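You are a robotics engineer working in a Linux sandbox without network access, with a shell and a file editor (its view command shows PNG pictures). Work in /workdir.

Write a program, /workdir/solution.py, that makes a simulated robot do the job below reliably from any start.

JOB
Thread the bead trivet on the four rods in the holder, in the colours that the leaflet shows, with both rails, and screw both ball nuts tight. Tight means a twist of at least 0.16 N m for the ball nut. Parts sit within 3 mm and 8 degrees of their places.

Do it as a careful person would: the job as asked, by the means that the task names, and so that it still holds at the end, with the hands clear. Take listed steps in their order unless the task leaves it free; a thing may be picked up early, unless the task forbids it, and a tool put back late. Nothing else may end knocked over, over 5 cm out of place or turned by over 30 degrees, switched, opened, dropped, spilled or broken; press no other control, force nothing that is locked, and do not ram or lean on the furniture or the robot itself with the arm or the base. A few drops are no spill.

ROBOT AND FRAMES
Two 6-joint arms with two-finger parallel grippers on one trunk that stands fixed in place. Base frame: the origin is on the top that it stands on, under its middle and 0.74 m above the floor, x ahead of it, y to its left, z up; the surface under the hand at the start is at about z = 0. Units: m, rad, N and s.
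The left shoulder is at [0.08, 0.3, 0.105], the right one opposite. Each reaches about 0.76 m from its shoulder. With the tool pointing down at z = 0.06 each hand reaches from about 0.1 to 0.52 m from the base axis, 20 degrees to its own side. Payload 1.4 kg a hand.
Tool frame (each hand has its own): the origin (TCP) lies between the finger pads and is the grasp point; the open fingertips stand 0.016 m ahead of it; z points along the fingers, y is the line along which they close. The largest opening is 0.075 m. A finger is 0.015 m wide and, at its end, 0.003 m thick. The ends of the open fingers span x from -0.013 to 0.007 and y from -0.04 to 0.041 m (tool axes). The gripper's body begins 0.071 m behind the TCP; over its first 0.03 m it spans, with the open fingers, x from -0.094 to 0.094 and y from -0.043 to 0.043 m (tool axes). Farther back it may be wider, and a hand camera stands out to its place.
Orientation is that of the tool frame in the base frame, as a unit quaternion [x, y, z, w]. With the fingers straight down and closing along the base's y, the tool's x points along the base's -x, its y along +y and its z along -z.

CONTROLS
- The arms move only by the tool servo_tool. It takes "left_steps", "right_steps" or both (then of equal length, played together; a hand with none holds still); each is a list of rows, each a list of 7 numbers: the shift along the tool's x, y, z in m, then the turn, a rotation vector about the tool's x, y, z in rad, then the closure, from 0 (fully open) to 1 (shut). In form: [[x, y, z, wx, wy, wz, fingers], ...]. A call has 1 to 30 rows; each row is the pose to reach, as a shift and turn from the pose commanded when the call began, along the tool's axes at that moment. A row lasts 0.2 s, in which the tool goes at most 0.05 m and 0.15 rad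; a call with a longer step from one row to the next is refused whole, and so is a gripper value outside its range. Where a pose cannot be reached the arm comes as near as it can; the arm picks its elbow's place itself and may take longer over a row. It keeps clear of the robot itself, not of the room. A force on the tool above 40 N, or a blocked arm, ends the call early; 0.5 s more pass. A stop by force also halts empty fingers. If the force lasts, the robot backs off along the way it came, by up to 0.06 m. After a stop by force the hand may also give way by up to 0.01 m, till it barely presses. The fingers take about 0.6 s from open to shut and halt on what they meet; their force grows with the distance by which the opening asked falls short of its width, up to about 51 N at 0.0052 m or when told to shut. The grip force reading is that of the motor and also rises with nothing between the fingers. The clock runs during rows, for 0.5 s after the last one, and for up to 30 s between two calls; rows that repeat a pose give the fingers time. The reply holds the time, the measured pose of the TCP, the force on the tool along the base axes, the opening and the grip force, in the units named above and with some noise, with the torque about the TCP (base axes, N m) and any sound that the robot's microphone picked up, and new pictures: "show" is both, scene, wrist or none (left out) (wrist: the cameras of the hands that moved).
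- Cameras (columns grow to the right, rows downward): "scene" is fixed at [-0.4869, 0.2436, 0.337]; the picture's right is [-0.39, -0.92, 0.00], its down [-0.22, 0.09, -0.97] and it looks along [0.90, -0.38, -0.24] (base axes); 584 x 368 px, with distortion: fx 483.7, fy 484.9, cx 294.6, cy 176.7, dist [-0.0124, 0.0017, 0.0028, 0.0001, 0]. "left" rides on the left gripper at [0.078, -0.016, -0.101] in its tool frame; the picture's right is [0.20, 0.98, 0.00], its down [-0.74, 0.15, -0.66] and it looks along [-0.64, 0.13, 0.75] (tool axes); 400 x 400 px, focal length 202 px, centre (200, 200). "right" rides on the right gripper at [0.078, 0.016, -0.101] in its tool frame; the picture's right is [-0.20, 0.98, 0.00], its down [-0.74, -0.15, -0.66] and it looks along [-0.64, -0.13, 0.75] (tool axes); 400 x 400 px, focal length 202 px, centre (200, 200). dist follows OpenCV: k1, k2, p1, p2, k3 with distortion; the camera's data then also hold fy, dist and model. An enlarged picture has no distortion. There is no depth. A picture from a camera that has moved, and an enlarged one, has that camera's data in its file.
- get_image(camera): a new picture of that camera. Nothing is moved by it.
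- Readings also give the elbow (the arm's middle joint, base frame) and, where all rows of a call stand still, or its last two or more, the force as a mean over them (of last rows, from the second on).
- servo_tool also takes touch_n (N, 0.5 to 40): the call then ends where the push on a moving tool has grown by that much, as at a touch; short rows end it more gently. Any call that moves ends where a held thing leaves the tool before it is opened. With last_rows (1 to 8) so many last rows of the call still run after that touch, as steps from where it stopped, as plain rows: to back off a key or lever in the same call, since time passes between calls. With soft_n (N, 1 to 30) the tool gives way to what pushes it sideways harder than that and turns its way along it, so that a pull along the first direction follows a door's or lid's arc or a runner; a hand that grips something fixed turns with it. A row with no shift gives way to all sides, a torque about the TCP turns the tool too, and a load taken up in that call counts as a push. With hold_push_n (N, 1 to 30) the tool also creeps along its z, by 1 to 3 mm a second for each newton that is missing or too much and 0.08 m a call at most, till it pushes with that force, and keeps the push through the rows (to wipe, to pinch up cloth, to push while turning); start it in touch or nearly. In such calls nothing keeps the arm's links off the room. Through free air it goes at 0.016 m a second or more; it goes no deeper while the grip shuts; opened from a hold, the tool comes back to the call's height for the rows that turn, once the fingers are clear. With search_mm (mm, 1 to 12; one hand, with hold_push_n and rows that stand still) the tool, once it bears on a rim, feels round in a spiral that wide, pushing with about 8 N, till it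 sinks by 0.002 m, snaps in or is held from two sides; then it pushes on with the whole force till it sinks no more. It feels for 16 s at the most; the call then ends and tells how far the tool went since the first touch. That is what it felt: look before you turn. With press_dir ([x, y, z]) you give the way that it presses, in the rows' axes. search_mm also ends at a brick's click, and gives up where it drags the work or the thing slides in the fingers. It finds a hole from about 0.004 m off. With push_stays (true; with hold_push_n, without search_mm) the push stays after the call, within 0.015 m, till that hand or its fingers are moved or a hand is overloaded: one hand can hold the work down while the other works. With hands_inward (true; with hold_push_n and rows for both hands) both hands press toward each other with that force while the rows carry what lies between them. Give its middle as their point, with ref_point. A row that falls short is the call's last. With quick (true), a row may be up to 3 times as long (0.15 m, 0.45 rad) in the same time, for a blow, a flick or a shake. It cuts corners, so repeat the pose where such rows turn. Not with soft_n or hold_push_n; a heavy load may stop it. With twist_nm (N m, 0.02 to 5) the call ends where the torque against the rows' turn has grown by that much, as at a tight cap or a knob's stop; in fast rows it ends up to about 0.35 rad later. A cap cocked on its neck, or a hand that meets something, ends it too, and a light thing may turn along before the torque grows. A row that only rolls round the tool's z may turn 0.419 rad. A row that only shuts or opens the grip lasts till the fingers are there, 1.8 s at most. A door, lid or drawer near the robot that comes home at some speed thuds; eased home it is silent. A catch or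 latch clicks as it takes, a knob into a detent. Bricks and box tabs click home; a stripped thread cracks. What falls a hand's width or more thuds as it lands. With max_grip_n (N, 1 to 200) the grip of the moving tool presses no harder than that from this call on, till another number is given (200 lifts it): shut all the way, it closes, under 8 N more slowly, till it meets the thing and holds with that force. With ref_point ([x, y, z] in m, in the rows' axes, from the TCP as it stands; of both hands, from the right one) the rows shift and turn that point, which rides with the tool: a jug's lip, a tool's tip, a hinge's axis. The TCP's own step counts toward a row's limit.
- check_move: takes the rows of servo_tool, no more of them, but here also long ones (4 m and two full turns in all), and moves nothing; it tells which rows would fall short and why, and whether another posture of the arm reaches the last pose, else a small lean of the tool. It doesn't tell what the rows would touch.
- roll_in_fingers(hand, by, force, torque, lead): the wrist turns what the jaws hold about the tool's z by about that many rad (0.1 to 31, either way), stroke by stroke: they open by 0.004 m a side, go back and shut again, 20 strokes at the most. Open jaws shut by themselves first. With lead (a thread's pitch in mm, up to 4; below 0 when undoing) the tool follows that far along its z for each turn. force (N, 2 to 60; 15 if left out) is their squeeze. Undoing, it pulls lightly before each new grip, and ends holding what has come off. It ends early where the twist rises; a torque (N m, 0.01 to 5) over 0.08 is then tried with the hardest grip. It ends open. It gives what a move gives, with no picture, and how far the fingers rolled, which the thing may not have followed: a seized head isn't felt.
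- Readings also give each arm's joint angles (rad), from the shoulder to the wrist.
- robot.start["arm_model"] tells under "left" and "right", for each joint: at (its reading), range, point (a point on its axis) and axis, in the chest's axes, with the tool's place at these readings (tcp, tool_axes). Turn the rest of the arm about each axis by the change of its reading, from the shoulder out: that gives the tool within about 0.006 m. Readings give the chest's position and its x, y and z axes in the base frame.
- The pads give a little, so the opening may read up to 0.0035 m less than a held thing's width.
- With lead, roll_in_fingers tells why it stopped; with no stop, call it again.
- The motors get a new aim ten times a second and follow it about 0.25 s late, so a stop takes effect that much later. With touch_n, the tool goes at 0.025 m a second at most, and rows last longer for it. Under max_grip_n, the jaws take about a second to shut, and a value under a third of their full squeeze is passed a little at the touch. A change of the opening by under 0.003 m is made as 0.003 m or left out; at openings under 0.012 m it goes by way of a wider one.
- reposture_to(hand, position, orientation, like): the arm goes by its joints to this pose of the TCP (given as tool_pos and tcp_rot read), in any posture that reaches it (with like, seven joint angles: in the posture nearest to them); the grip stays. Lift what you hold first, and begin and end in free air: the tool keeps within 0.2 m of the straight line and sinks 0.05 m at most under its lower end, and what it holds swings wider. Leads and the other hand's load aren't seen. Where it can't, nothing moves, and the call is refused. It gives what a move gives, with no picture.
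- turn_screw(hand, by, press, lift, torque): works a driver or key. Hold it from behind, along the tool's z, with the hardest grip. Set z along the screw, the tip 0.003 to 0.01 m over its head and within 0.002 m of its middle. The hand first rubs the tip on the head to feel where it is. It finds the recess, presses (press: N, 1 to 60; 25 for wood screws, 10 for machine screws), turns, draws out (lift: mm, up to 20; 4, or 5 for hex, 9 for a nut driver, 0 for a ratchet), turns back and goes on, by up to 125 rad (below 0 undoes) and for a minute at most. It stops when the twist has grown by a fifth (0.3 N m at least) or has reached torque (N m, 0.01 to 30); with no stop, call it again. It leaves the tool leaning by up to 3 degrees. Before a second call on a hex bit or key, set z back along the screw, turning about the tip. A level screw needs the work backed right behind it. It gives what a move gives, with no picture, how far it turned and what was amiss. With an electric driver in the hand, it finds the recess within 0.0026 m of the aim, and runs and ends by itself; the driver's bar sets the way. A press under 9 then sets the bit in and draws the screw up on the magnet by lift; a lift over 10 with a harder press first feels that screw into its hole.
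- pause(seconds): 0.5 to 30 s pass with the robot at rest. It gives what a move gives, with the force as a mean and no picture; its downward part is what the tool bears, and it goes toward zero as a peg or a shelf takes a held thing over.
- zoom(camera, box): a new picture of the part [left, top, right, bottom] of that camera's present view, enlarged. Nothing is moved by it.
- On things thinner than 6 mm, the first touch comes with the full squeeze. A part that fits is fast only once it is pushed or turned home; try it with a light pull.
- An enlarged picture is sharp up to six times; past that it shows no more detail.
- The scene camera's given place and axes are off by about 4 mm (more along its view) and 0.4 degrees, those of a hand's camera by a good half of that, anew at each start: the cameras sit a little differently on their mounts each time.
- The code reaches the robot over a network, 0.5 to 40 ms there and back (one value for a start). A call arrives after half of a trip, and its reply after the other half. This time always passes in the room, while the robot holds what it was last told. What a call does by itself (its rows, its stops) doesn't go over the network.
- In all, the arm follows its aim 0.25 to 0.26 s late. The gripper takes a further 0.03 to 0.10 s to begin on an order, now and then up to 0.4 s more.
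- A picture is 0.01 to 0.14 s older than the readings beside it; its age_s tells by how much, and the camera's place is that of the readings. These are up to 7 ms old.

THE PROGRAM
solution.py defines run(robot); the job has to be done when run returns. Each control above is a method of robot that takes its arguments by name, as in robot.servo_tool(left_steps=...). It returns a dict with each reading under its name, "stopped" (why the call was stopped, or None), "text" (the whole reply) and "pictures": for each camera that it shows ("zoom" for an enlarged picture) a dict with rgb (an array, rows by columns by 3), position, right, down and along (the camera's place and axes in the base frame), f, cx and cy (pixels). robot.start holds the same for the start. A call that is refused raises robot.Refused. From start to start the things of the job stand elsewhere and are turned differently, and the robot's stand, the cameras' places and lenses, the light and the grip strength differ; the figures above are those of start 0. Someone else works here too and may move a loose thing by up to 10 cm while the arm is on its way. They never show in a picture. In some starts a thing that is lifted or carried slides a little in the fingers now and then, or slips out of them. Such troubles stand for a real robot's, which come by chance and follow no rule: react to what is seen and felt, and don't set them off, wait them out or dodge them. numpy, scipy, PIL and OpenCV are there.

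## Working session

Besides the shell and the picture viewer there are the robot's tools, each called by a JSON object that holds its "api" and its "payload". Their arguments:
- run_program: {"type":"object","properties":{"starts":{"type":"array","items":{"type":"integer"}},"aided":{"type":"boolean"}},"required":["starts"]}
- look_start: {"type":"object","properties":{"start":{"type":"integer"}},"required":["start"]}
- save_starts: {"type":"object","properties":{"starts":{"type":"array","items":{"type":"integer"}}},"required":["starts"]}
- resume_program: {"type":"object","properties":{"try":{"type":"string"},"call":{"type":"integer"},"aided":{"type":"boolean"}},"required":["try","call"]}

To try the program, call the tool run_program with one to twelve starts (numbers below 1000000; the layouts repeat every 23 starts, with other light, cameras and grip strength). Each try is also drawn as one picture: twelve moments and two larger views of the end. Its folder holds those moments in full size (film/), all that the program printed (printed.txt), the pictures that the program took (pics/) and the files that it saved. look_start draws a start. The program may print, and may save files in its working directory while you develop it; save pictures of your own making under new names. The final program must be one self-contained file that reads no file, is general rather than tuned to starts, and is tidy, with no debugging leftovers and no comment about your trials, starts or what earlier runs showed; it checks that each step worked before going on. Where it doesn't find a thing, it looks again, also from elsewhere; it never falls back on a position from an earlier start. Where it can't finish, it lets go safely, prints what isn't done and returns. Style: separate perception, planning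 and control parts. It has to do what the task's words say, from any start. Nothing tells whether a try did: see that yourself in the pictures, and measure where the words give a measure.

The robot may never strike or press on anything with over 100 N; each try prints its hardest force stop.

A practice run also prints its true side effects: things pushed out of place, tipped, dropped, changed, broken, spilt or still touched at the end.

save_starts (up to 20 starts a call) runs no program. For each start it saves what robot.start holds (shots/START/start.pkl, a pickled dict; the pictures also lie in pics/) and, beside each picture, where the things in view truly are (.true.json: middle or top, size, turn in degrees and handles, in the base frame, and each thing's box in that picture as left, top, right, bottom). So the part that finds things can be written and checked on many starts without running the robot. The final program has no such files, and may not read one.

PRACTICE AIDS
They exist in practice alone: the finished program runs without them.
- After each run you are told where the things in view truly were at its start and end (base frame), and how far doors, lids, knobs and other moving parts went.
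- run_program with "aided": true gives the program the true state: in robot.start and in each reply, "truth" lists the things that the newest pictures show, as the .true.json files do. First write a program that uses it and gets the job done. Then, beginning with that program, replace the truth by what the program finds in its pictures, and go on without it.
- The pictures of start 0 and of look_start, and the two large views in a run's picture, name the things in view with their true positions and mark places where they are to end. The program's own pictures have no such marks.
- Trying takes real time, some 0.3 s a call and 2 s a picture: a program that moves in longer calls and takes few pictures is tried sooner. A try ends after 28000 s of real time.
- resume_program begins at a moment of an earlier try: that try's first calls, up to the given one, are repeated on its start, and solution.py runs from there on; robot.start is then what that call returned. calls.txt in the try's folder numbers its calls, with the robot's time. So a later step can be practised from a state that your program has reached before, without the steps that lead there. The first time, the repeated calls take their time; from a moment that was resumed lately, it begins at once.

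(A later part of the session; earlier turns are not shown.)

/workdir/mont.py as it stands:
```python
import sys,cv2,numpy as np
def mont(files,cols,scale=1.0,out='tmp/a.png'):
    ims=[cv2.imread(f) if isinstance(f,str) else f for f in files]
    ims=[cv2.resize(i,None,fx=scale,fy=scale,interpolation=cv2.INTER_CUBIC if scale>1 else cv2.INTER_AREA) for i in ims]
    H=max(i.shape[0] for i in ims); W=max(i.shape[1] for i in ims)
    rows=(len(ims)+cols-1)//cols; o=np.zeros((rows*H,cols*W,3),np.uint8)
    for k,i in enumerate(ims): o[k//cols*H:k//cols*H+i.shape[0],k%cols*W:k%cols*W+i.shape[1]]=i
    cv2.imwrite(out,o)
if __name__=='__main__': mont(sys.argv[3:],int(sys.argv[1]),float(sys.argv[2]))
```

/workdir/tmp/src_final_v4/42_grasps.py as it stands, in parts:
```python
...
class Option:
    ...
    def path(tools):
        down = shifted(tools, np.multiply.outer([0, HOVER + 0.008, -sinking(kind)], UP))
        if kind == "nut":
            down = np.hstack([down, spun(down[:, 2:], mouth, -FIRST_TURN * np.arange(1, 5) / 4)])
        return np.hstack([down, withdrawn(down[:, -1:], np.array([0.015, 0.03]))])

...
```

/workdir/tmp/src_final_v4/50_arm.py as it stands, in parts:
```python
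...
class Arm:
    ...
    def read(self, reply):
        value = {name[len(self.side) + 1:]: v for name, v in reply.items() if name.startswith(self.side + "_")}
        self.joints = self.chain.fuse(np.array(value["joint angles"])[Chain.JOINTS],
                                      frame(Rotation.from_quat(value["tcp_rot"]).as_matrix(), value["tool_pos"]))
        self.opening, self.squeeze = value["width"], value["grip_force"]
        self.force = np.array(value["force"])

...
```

{"api": "run_program", "payload": {"starts": [67,72,74,75], "aided": false}}

```text
start 67: the program ran to its end; ended at 1698 s after 1404 calls; force stops 0; side effects: none; picture: runs/042_start67/film.png
truly, at the start (base frame, m): trivet bead middle [0.209, 0.109, 0.015], turned -101.0 degrees; trivet bead middle [0.417, 0.365, 0.015], turned -135.0 degrees; trivet bead middle [0.38, 0.25, 0.015], turned -135.0 degrees; trivet bead middle [0.229, 0.215, 0.015], turned -101.0 degrees; trivet bead middle [0.456, 0.327, 0.015], turned -135.0 degrees; trivet bead middle [0.455, 0.403, 0.015], turned -135.0 degrees; trivet bead middle [0.341, 0.288, 0.015], turned -135.0 degrees; trivet bead middle [0.166, 0.172, 0.015], turned -101.0 degrees; trivet rail middle [0.67, 0.259, 0.007], turned 76.0 degrees; trivet bead middle [0.198, 0.056, 0.015], turned -101.0 degrees; trivet bead middle [0.379, 0.327, 0.015], turned -135.0 degrees; trivet bead middle [0.494, 0.365, 0.015], turned -135.0 degrees; trivet bead middle [0.219, 0.162, 0.015], turned -101.0 degrees; trivet bead middle [0.145, 0.066, 0.015], turned -101.0 degrees; trivet bead middle [0.176, 0.225, 0.015], turned -101.0 degrees; trivet bead middle [0.156, 0.119, 0.015], turned -101.0 degrees
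truly, at the end (base frame, m): trivet bead middle [0.39, 0.114, 0.056], turned -16.0 degrees; trivet bead middle [0.371, 0.095, 0.113], turned -147.0 degrees; trivet bead middle [0.408, 0.132, 0.035], turned -133.0 degrees; trivet bead middle [0.409, 0.132, 0.056], turned 12.0 degrees; trivet bead middle [0.428, 0.152, 0.056], turned -126.0 degrees; trivet bead middle [0.428, 0.152, 0.035], turned -171.0 degrees; trivet bead middle [0.371, 0.095, 0.035], turned -133.0 degrees; trivet bead middle [0.409, 0.133, 0.092], turned 13.0 degrees; trivet rail middle [0.399, 0.123, 0.131], turned -136.0 degrees; trivet bead middle [0.371, 0.095, 0.092], turned -52.0 degrees; trivet bead middle [0.371, 0.096, 0.056], turned -150.0 degrees; trivet bead middle [0.39, 0.114, 0.092], turned -131.0 degrees; trivet bead middle [0.427, 0.151, 0.092], turned -107.0 degrees; trivet bead middle [0.428, 0.151, 0.113], turned -30.0 degrees; trivet bead middle [0.409, 0.133, 0.113], turned -94.0 degrees; trivet bead middle [0.39, 0.114, 0.113], turned 36.0 degrees
Setback after 2 parts: the purple part has rolled in the fingers.
Setback after 12 parts: the teal part has rolled in the fingers.
Setback after 15 parts: the left hand has missed its part.
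Setback after 15 parts: the left hand has missed its part.
The trivet is threaded and both nuts are tight.

start 72: the program ran to its end; ended at 3184 s after 2344 calls; force stops 0; side effects: none; picture: runs/042_start72/film.png
truly, at the start (base frame, m): trivet bead middle [0.542, -0.331, 0.015], turned -38.0 degrees; trivet bead middle [0.132, 0.057, 0.015], turned -45.0 degrees; trivet bead middle [0.246, 0.018, 0.015], turned -45.0 degrees; trivet bead middle [0.457, -0.264, 0.015], turned -38.0 degrees; trivet bead middle [0.17, 0.095, 0.015], turned -45.0 degrees; trivet bead middle [0.093, 0.095, 0.015], turned -45.0 degrees; trivet bead middle [0.466, -0.34, 0.015], turned -38.0 degrees; trivet rail middle [0.286, 0.197, 0.007], turned 24.0 degrees; trivet bead middle [0.585, -0.364, 0.015], turned -38.0 degrees; trivet bead middle [0.17, 0.018, 0.015], turned -45.0 degrees; trivet bead middle [0.132, 0.133, 0.015], turned -45.0 degrees; trivet bead middle [0.5, -0.297, 0.015], turned -38.0 degrees; trivet bead middle [0.551, -0.406, 0.015], turned -38.0 degrees; trivet bead middle [0.424, -0.306, 0.015], turned -38.0 degrees; trivet bead middle [0.509, -0.373, 0.015], turned -38.0 degrees; trivet bead middle [0.208, 0.057, 0.015], turned -45.0 degrees
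truly, at the end (base frame, m): trivet bead middle [0.362, -0.086, 0.056], turned -74.0 degrees; trivet bead middle [0.362, -0.086, 0.035], turned -146.0 degrees; trivet bead middle [0.38, -0.105, 0.035], turned -112.0 degrees; trivet bead middle [0.38, -0.105, 0.056], turned -67.0 degrees; trivet bead middle [0.381, -0.105, 0.092], turned -165.0 degrees; trivet bead middle [0.343, -0.067, 0.035], turned -161.0 degrees; trivet bead middle [0.399, -0.124, 0.035], turned -132.0 degrees; trivet bead middle [0.362, -0.086, 0.092], turned -64.0 degrees; trivet rail middle [0.371, -0.095, 0.074], turned -45.0 degrees; trivet bead middle [0.362, -0.086, 0.113], turned -64.0 degrees; trivet bead middle [0.4, -0.124, 0.056], turned -113.0 degrees; trivet bead middle [0.343, -0.068, 0.056], turned -67.0 degrees; trivet bead middle [0.344, -0.067, 0.092], turned -35.0 degrees; trivet bead middle [0.344, -0.067, 0.113], turned -25.0 degrees; trivet bead middle [0.4, -0.124, 0.092], turned -46.0 degrees; trivet bead middle [0.381, -0.104, 0.113], turned -39.0 degrees
Setback after 11 parts: the cream part is not where it was.
Setback after 18 parts: the nut part has moved.
Setback after 18 parts: the nut part is not on its rod.
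Setback after 18 parts: no way was found to take a nut part.
Setback after 18 parts: no way was found to take a nut part.
Setback after 18 parts: the nut part has moved.
Setback after 18 parts: the nut part does not show where it should be.
Setback after 18 parts: the nut part does not show where it should be.
Setback after 18 parts: the nut part does not show where it should be.
Setback after 18 parts: the nut part does not show where it should be.
Setback after 18 parts: the nut part does not show where it should be.
Setback after 18 parts: the nut part does not show where it should be.
Setback after 18 parts: the nut part does not show where it should be.
Setback after 18 parts: the nut part does not show where it should be.
Setback after 19 parts: the nut part has moved.
Setback after 19 parts: the nut part is not where it was.
Setback after 19 parts: the nut part is not where it was.
Setback after 19 parts: the nut part is not on its rod.
Setback after 19 parts: the nut part has moved.
The trivet is threaded and both nuts are tight.

start 74: the program ran to its end; ended at 1338 s after 1064 calls; force stops 0; side effects: none; picture: runs/042_start74/film.png
truly, at the start (base frame, m): trivet bead middle [0.624, -0.357, 0.015], turned -41.0 degrees; trivet bead middle [0.149, 0.052, 0.015], turned -47.0 degrees; trivet bead middle [0.262, 0.01, 0.015], turned -47.0 degrees; trivet bead middle [0.542, -0.286, 0.015], turned -41.0 degrees; trivet bead middle [0.188, 0.089, 0.015], turned -47.0 degrees; trivet bead middle [0.112, 0.092, 0.015], turned -47.0 degrees; trivet bead middle [0.222, -0.027, 0.015], turned -47.0 degrees; trivet bead middle [0.548, -0.363, 0.015], turned -41.0 degrees; trivet rail middle [0.274, 0.175, 0.007], turned -127.0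 degrees; trivet bead middle [0.665, -0.392, 0.015], turned -41.0 degrees; trivet bead middle [0.185, 0.013, 0.015], turned -47.0 degrees; trivet bead middle [0.151, 0.129, 0.015], turned -47.0 degrees; trivet bead middle [0.583, -0.322, 0.015], turned -41.0 degrees; trivet bead middle [0.63, -0.433, 0.015], turned -41.0 degrees; trivet bead middle [0.507, -0.327, 0.015], turned -41.0 degrees; trivet bead middle [0.589, -0.398, 0.015], turned -41.0 degrees
truly, at the end (base frame, m): trivet bead middle [0.398, -0.122, 0.056], turned -107.0 degrees; trivet bead middle [0.435, -0.159, 0.113], turned -130.0 degrees; trivet bead middle [0.417, -0.14, 0.035], turned -120.0 degrees; trivet bead middle [0.416, -0.14, 0.056], turned -46.0 degrees; trivet bead middle [0.435, -0.159, 0.056], turned -120.0 degrees; trivet bead middle [0.379, -0.102, 0.035], turned -167.0 degrees; trivet bead middle [0.435, -0.159, 0.035], turned -130.0 degrees; trivet bead middle [0.398, -0.121, 0.092], turned -54.0 degrees; trivet rail middle [0.407, -0.13, 0.074], turned 135.0 degrees; trivet bead middle [0.398, -0.121, 0.113], turned -86.0 degrees; trivet bead middle [0.416, -0.14, 0.092], turned -154.0 degrees; trivet bead middle [0.379, -0.103, 0.056], turned -137.0 degrees; trivet bead middle [0.379, -0.103, 0.092], turned -41.0 degrees; trivet bead middle [0.379, -0.103, 0.113], turned -20.0 degrees; trivet bead middle [0.435, -0.159, 0.092], turned -34.0 degrees; trivet bead middle [0.416, -0.14, 0.113], turned -46.0 degrees
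The trivet is threaded and both nuts are tight.

start 75: the program ran to its end; ended at 1381 s after 1113 calls; force stops 0; side effects: none; picture: runs/042_start75/film.png
truly, at the start (base frame, m): trivet bead middle [0.339, -0.387, 0.015], turned -102.0 degrees; trivet bead middle [0.264, 0.226, 0.015], turned -59.0 degrees; trivet bead middle [0.365, 0.16, 0.015], turned -59.0 degrees; trivet bead middle [0.362, -0.281, 0.015], turned -102.0 degrees; trivet bead middle [0.31, 0.253, 0.015], turned -59.0 degrees; trivet bead middle [0.236, 0.272, 0.015], turned -59.0 degrees; trivet bead middle [0.319, 0.133, 0.015], turned -59.0 degrees; trivet bead middle [0.297, -0.322, 0.015], turned -102.0 degrees; trivet rail middle [0.458, -0.07, 0.007], turned 131.0 degrees; trivet bead middle [0.327, -0.439, 0.015], turned -102.0 degrees; trivet bead middle [0.291, 0.179, 0.015], turned -59.0 degrees; trivet bead middle [0.283, 0.3, 0.015], turned -59.0 degrees; trivet bead middle [0.35, -0.334, 0.015], turned -102.0 degrees; trivet bead middle [0.274, -0.428, 0.015], turned -102.0 degrees; trivet bead middle [0.309, -0.269, 0.015], turned -102.0 degrees; trivet bead middle [0.286, -0.375, 0.015], turned -102.0 degrees
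truly, at the end (base frame, m): trivet bead middle [0.345, -0.094, 0.056], turned -63.0 degrees; trivet bead middle [0.345, -0.04, 0.113], turned -54.0 degrees; trivet bead middle [0.344, -0.094, 0.035], turned -91.0 degrees; trivet bead middle [0.346, -0.041, 0.035], turned -82.0 degrees; trivet bead middle [0.345, -0.067, 0.092], turned -139.0 degrees; trivet bead middle [0.345, -0.068, 0.056], turned 159.0 degrees; trivet bead middle [0.345, -0.12, 0.035], turned -99.0 degrees; trivet bead middle [0.345, -0.12, 0.056], turned -99.0 degrees; trivet rail middle [0.345, -0.08, 0.074], turned 89.0 degrees; trivet bead middle [0.345, -0.12, 0.092], turned -34.0 degrees; trivet bead middle [0.346, -0.041, 0.056], turned -59.0 degrees; trivet bead middle [0.345, -0.093, 0.092], turned -102.0 degrees; trivet bead middle [0.345, -0.04, 0.092], turned -54.0 degrees; trivet bead middle [0.345, -0.068, 0.035], turned 16.0 degrees; trivet bead middle [0.345, -0.093, 0.113], turned -43.0 degrees; trivet bead middle [0.346, -0.067, 0.113], turned -24.0 degrees
Setback after 8 parts: the rail part does not show where it should be.
Setback after 17 parts: the rail part is not where it was.
The trivet is threaded and both nuts are tight.
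```

View /workdir/runs/042_start72/film.png

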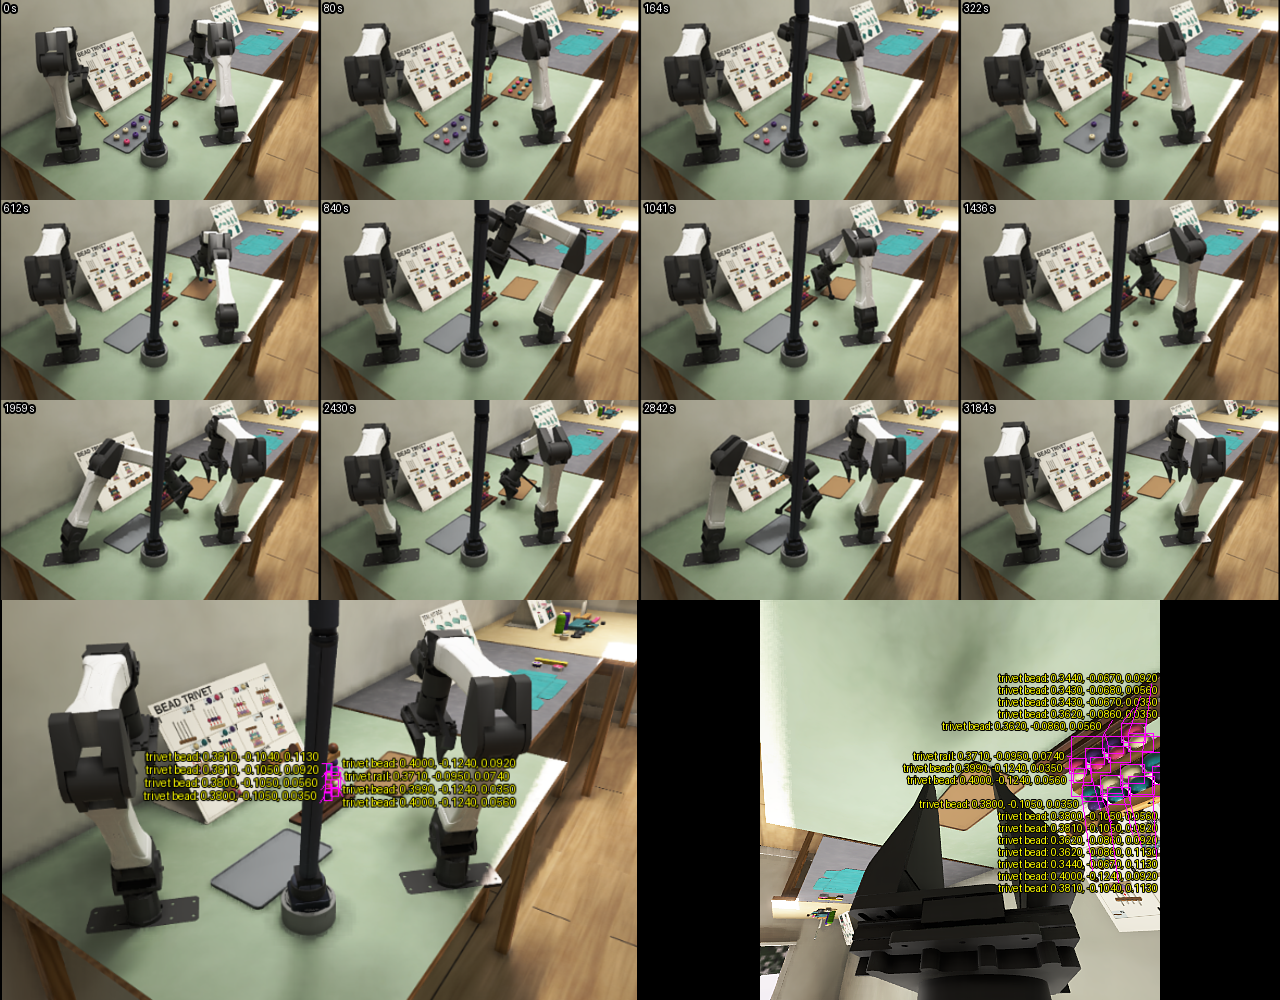

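View /workdir/runs/042_start67/film.png

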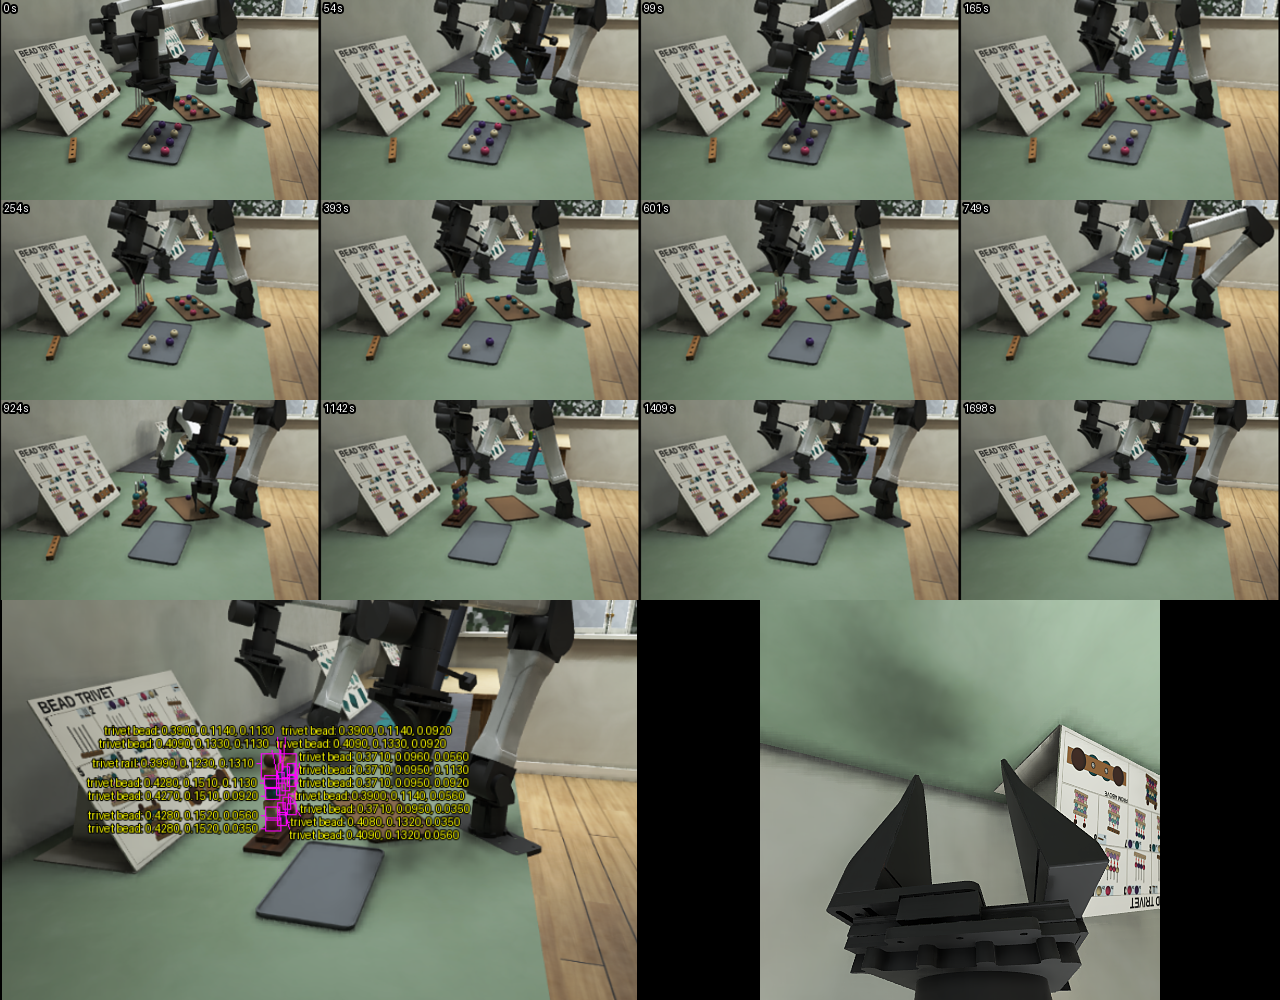

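```bash
cd /workdir; ls runs/042_start72 runs/042_start72/film; ls runs/042_start72/pics | wc -l; cat tmp/p.py; head -5 runs/042_start72/calls.txt; tail -5 runs/042_start72/calls.txt
```

```text
runs/042_start72:
calls.txt
film
film.png
pics
printed.txt
solution.py

runs/042_start72/film:
00_0s.png
01_80s.png
02_164s.png
03_322s.png
04_612s.png
05_840s.png
06_1041s.png
07_1436s.png
08_1959s.png
09_2430s.png
10_2842s.png
11_3184s.png
1490
import sys,glob,cv2,os
sys.path.insert(0,'/workdir/dev'); sys.path.insert(0,'/workdir')
from mont import mont
ims=[]
for a in sys.argv[4:]:
    for i in range(int(a.split('-')[0]),int(a.split('-')[-1])+1):
        for f in sorted(glob.glob(sys.argv[3]+'/pics/%03d_*.png'%i)):
            im=cv2.resize(cv2.imread(f),(400,400)); cv2.putText(im,str(i),(5,25),0,.9,(0,0,255),2); ims.append(im)
mont(ims,int(sys.argv[1]),float(sys.argv[2]))
1 0.7 s reposture_to
2 1.5 s reposture_to
3 3.6 s servo_tool
4 6.3 s servo_tool
5 8.7 s servo_tool
2340 3181.1 s servo_tool
2341 3181.2 s zoom
2342 3181.3 s zoom
2343 3181.3 s check_move
2344 3184.3 s servo_tool
```

```bash
cd /workdir && python3 - <<'E'
import glob,cv2,sys
sys.path.insert(0,'dev')
from mont import mont
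ims=[]
for s in (67,72,74,75):
    fs=sorted(glob.glob(f'runs/042_start{s}/pics/*.png'),key=lambda f:int(f.split('/')[-1].split('_')[0]))
    for f in fs[-2:]:
        im=cv2.resize(cv2.imread(f),(400,400)); cv2.putText(im,str(s),(5,25),0,.9,(0,0,255),2); ims.append(im)
mont(ims,4,1.0)
E
awk '{print $1,$2,$4}' runs/042_start72/calls.txt | awk '$2>880 && $2<1150' | tr '\n' ';' | cut -c1-5000; ls runs/042_start72/pics | tail -3
```

```text
869 880.3 servo_tool;870 880.3 get_image;871 880.3 zoom;872 880.4 zoom;873 880.4 check_move;874 883.0 servo_tool;875 883.0 get_image;876 883.0 zoom;877 883.0 zoom;878 883.1 check_move;879 885.6 servo_tool;880 885.6 get_image;881 885.7 zoom;882 885.7 zoom;883 885.7 check_move;884 887.9 servo_tool;885 887.9 check_move;886 890.6 servo_tool;887 890.7 get_image;888 890.7 check_move;889 894.6 servo_tool;890 894.7 get_image;891 894.7 check_move;892 896.6 servo_tool;893 896.6 get_image;894 896.7 check_move;895 899.0 servo_tool;896 899.0 get_image;897 899.1 zoom;898 899.1 zoom;899 899.2 check_move;900 901.7 servo_tool;901 901.7 get_image;902 901.7 zoom;903 901.8 zoom;904 901.8 check_move;905 904.5 servo_tool;906 904.6 get_image;907 904.6 zoom;908 904.6 zoom;909 914.2 check_move;910 914.2 check_move;911 917.5 servo_tool;912 917.6 get_image;913 918.3 zoom;914 918.5 check_move;915 918.6 check_move;916 923.5 servo_tool;917 923.5 get_image;918 924.0 zoom;919 924.2 check_move;920 924.4 check_move;921 931.0 servo_tool;922 933.1 servo_tool;923 933.1 get_image;924 933.9 zoom;925 940.2 check_move;926 944.8 servo_tool;927 944.8 check_move;928 946.7 servo_tool;929 946.7 get_image;930 946.8 check_move;931 949.1 servo_tool;932 949.1 get_image;933 949.2 check_move;934 951.9 servo_tool;935 951.9 get_image;936 952.0 check_move;937 954.3 servo_tool;938 954.3 get_image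;939 954.3 zoom;940 954.4 zoom;941 954.4 check_move;942 957.5 servo_tool;943 957.5 get_image;944 957.6 zoom;945 957.6 zoom;946 957.7 check_move;947 960.2 servo_tool;948 960.2 get_image;949 960.2 zoom;950 960.3 zoom;951 960.3 check_move;952 962.6 servo_tool;953 962.7 check_move;954 964.6 servo_tool;955 964.6 get_image;956 964.7 check_move;957 967.0 servo_tool;958 967.0 get_image;959 967.1 check_move;960 969.8 servo_tool;961 969.8 get_image;962 969.9 check_move;963 972.2 servo_tool;964 972.2 get_image;965 972.2 zoom;966 972.3 zoom;967 972.3 check_move;968 975.5 servo_tool;969 975.5 get_image;970 975.5 zoom;971 975.5 zoom;972 975.6 check_move;973 978.1 servo_tool;974 978.1 get_image;975 978.2 zoom;976 978.2 zoom;977 988.8 check_move;978 988.8 check_move;979 994.1 servo_tool;980 994.2 get_image;981 994.9 zoom;982 995.1 check_move;983 995.2 check_move;984 1001.1 servo_tool;985 1001.2 get_image;986 1002.0 zoom;987 1008.4 check_move;988 1008.4 check_move;989 1009.8 servo_tool;990 1009.8 get_image;991 1010.6 zoom;992 1011.8 servo_tool;993 1012.5 reposture_to;994 1013.6 servo_tool;995 1014.4 reposture_to;996 1015.2 reposture_to;997 1016.3 servo_tool;998 1016.3 zoom;999 1019.1 servo_tool;1000 1020.6 servo_tool;1001 1022.0 servo_tool;1002 1023.7 servo_tool;1003 1023.7 zoom;1004 1032.4 check_move;1005 1032.5 check_move;1006 1036.5 servo_tool;1007 1036.5 zoom;1008 1038.2 servo_tool;1009 1039.8 servo_tool;1010 1041.3 servo_tool;1011 1042.8 servo_tool;1012 1043.8 servo_tool;1013 1045.5 servo_tool;1014 1045.9 check_move;1015 1045.9 check_move;1016 1048.4 servo_tool;1017 1048.5 get_image;1018 1049.1 check_move;1019 1052.2 servo_tool;1020 1052.2 check_move;1021 1054.4 servo_tool;1022 1054.4 get_image;1023 1054.4 check_move;1024 1057.4 servo_tool;1025 1057.4 get_image;1026 1057.4 check_move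;1027 1060.2 servo_tool;1028 1060.2 get_image;1029 1060.2 check_move;1030 1062.6 servo_tool;1031 1062.6 get_image;1032 1062.6 zoom;1033 1062.6 zoom;1034 1062.7 check_move;1035 1065.4 servo_tool;1036 1065.4 get_image;1037 1065.5 zoom;1038 1065.5 zoom;1039 1065.5 check_move;1040 1067.7 servo_tool;1041 1067.7 get_image;1042 1067.7 zoom;1043 1067.7 zoom;1044 1067.8 check_move;1045 1069.7 servo_tool;1046 1069.7 check_move;1047 1071.9 servo_tool;1048 1071.9 get_image;1049 1071.9 check_move;1050 1074.9 servo_tool;1051 1074.9 get_image;1052 1074.9 check_move;1053 1077.7 servo_tool;1054 1077.7 get_image;1055 1077.7 check_move;1056 1080.0 servo_tool;1057 1080.1 get_image;1058 1080.1 zoom;1059 1080.1 zoom;1060 1080.2 check_move;1061 1082.9 servo_tool;1062 1082.9 get_image;1063 1083.0 zoom;1064 1083.0 zoom;1065 1083.0 check_move;1066 1085.2 servo_tool;1067 1085.2 get_image;1068 1085.2 zoom;1069 1085.2 zoom;1070 1095.4 check_move;1071 1095.4 check_move;1072 1098.6 servo_tool;1073 1098.6 get_image;1074 1099.1 zoom;1075 1099.2 check_move;1076 1099.4 check_move;1077 1105.1 servo_tool;1078 1105.2 get_image;1079 1105.7 zoom;1080 1105.9 check_move;1081 1106.8 check_move;1082 1113.3 servo_tool;1083 1115.3 servo_tool;1084 1115.3 get_image;1085 1115.8 zoom;1086 1116.1 check_move;1087 1116.2 check_move;1088 1120.7 servo_tool;1089 1120.7 get_image;1090 1121.2 zoom;1091 1121.6 check_move;1092 1121.7 check_move;1093 1124.0 servo_tool;1094 1124.0 get_image;1095 1124.6 zoom;1096 1124.7 check_move;1097 1125.0 check_move;1098 1131.1 servo_tool;1099 1131.1 get_image;1100 1131.9 zoom;1101 1132.1 check_move;1102 1133.3 check_move;1103 1140.0 servo_tool;1104 1141.7 servo_tool;1105 1141.7 get_image;1106 1142.2 zoom;1107 1142.5 check_move;1108 1142.6 check_move;1109 1148.1 servo_tool;1110 1148.2 get_image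;1111 1148.7 zoom;1112 1149.3 check
996_zoom.png
999_left.json
999_left.png
```

View /workdir/tmp/a.png

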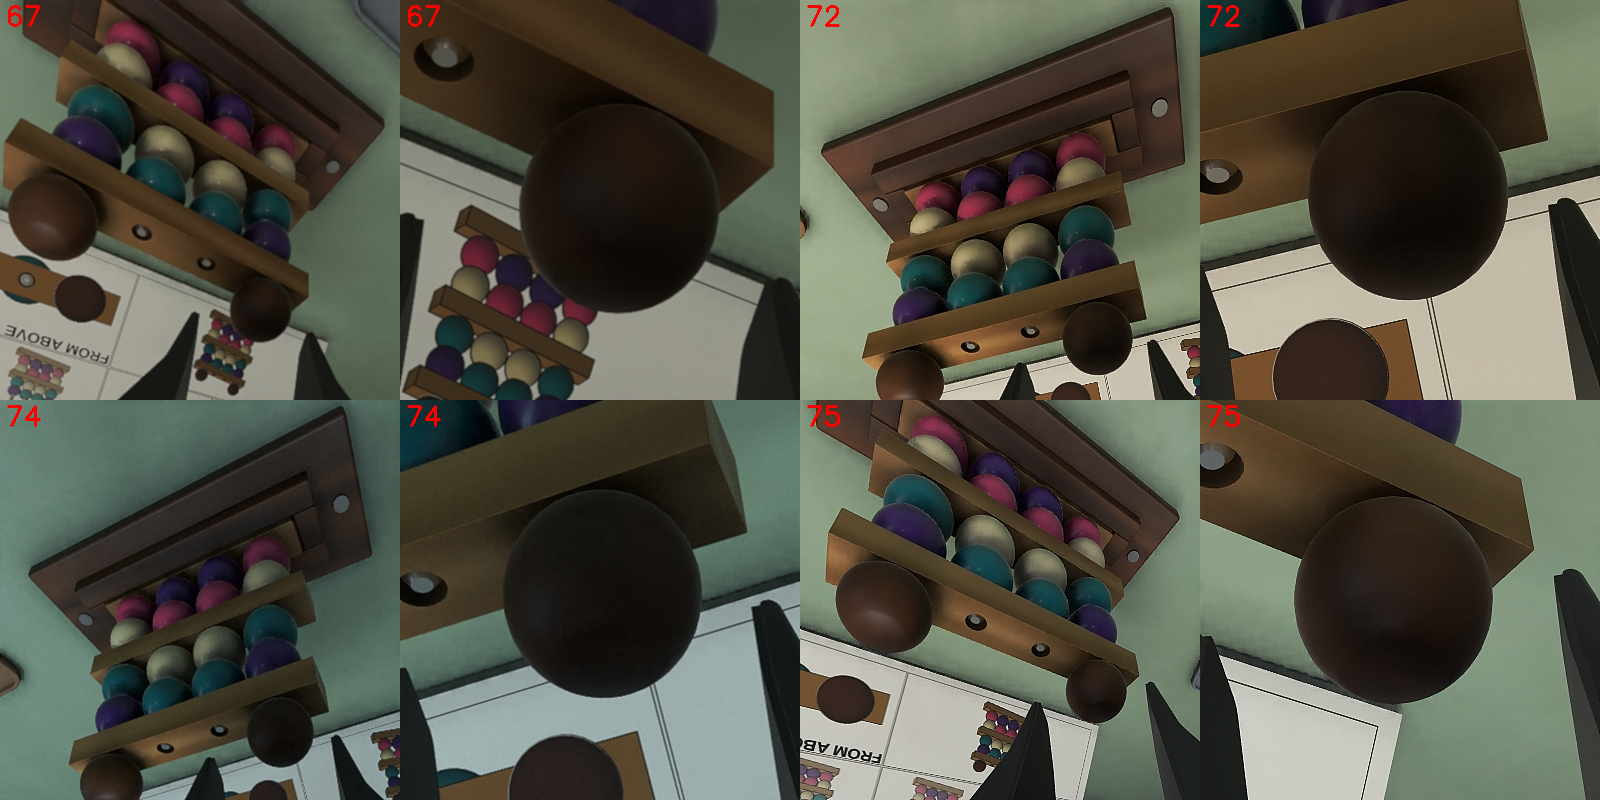

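```bash
cd /workdir && python3 - <<'E'
import glob,json
fs=sorted(glob.glob('runs/042_start72/pics/*.json'),key=lambda f:int(f.split('/')[-1].split('_')[0]))
print(len(fs)); print(open(fs[300]).read())
calls=[l.split() for l in open('runs/042_start72/calls.txt')]
pc=[c for c in calls if c[3] in('get_image','zoom')]
print(len(pc),[f.split('/')[-1] for f in fs[:6]])
m=list(zip(pc,fs[3:]))
print([(c[0],c[1],f.split('/')[-1][:-5]) for c,f in m if 740<float(c[1])<880])
E
```

```text
745
{"position": [0.3853, -0.1923, 0.1783], "right": [0.4296, 0.87, 0.242], "down": [0.7274, -0.4921, 0.4784], "along": [0.5352, -0.0295, -0.8441], "f": 202.3, "cx": 200.0, "cy": 200.0, "age_s": 0.032}
742 ['000_left.json', '000_scene.json', '000_right.json', '007_left.json', '010_left.json', '012_left.json']
[('731', '742.0', '782_zoom'), ('732', '742.1', '783_zoom'), ('745', '753.0', '796_zoom'), ('746', '753.1', '797_zoom'), ('748', '755.9', '800_zoom'), ('749', '756.0', '801_zoom'), ('752', '758.6', '804_zoom'), ('758', '767.6', '810_right'), ('762', '769.7', '814_right'), ('763', '770.2', '815_zoom'), ('770', '776.0', '822_zoom'), ('774', '781.2', '826_zoom'), ('780', '787.7', '832_zoom'), ('781', '787.8', '833_zoom'), ('791', '796.1', '844_zoom'), ('792', '796.1', '845_zoom'), ('794', '798.7', '847_zoom'), ('795', '798.8', '848_zoom'), ('799', '805.4', '852_zoom'), ('804', '811.0', '857_left'), ('807', '814.0', '860_left'), ('810', '818.0', '863_left'), ('813', '820.5', '866_left'), ('814', '820.6', '867_zoom'), ('815', '820.6', '868_zoom'), ('818', '822.8', '871_left'), ('819', '822.9', '872_zoom'), ('820', '822.9', '873_zoom'), ('823', '825.9', '876_left'), ('824', '825.9', '877_zoom'), ('825', '825.9', '878_zoom'), ('830', '830.8', '883_right'), ('833', '833.8', '886_right'), ('836', '837.6',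 '889_right'), ('839', '840.1', '893_right'), ('840', '840.2', '894_zoom'), ('841', '840.2', '895_zoom'), ('844', '842.4', '898_right'), ('845', '842.4', '899_zoom'), ('846', '842.5', '900_zoom'), ('849', '845.5', '903_right'), ('850', '845.5', '904_zoom'), ('851', '845.5', '905_zoom'), ('855', '859.0', '909_right'), ('856', '859.6', '910_zoom'), ('861', '871.9', '915_left'), ('864', '875.9', '918_left'), ('867', '877.9', '921_left')]
```

```bash
cd /workdir && python3 tmp/p.py 5 0.8 runs/042_start72 804-852 909-910; sed -n 752,803p runs/042_start72/calls.txt | tr '\n' ';'
```

```text
752 758.6 s zoom;753 759.0 s check_move;754 762.8 s servo_tool;755 762.8 s check_move;756 763.2 s check_move;757 767.5 s servo_tool;758 767.6 s get_image;759 768.3 s check_move;760 768.3 s check_move;761 769.7 s servo_tool;762 769.7 s get_image;763 770.2 s zoom;764 771.3 s servo_tool;765 772.1 s reposture_to;766 773.3 s servo_tool;767 774.1 s reposture_to;768 774.8 s reposture_to;769 776.0 s servo_tool;770 776.0 s zoom;771 778.1 s servo_tool;772 779.5 s servo_tool;773 781.2 s servo_tool;774 781.2 s zoom;775 781.5 s check_move;776 785.0 s servo_tool;777 785.8 s reposture_to;778 786.6 s reposture_to;779 787.7 s servo_tool;780 787.7 s zoom;781 787.8 s zoom;782 788.9 s servo_tool;783 789.6 s reposture_to;784 790.8 s servo_tool;785 791.5 s reposture_to;786 792.3 s reposture_to;787 793.4 s servo_tool;788 794.2 s reposture_to;789 794.9 s reposture_to;790 796.1 s servo_tool;791 796.1 s zoom;792 796.1 s zoom;793 798.7 s servo_tool;794 798.7 s zoom;795 798.8 s zoom;796 802.4 s servo_tool;797 803.9 s servo_tool;798 805.4 s servo_tool;799 805.4 s zoom;800 805.7 s check_move;801 808.4 s servo_tool;802 808.4 s check_move;803 811.0 s servo_tool;
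```

View /workdir/tmp/a.png

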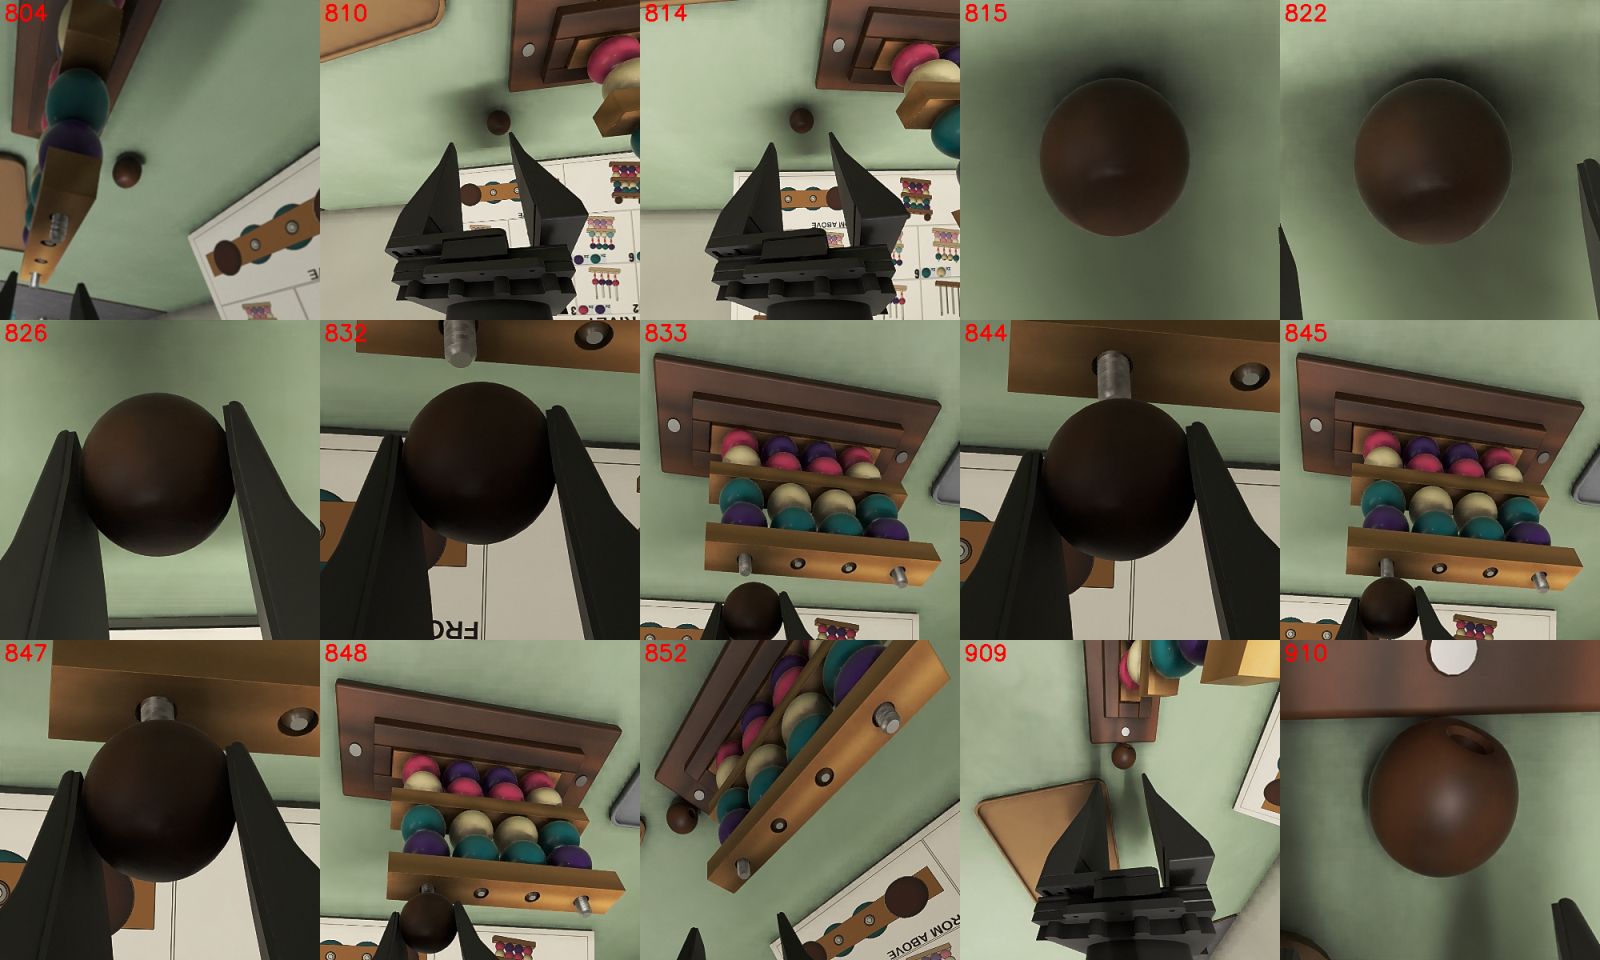

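{"api": "save_starts", "payload": {"starts": [72]}}

```text
shots/72: start.pkl, pics/000_scene.true.json, pics/000_right.true.json, pics/000_left.true.json
```

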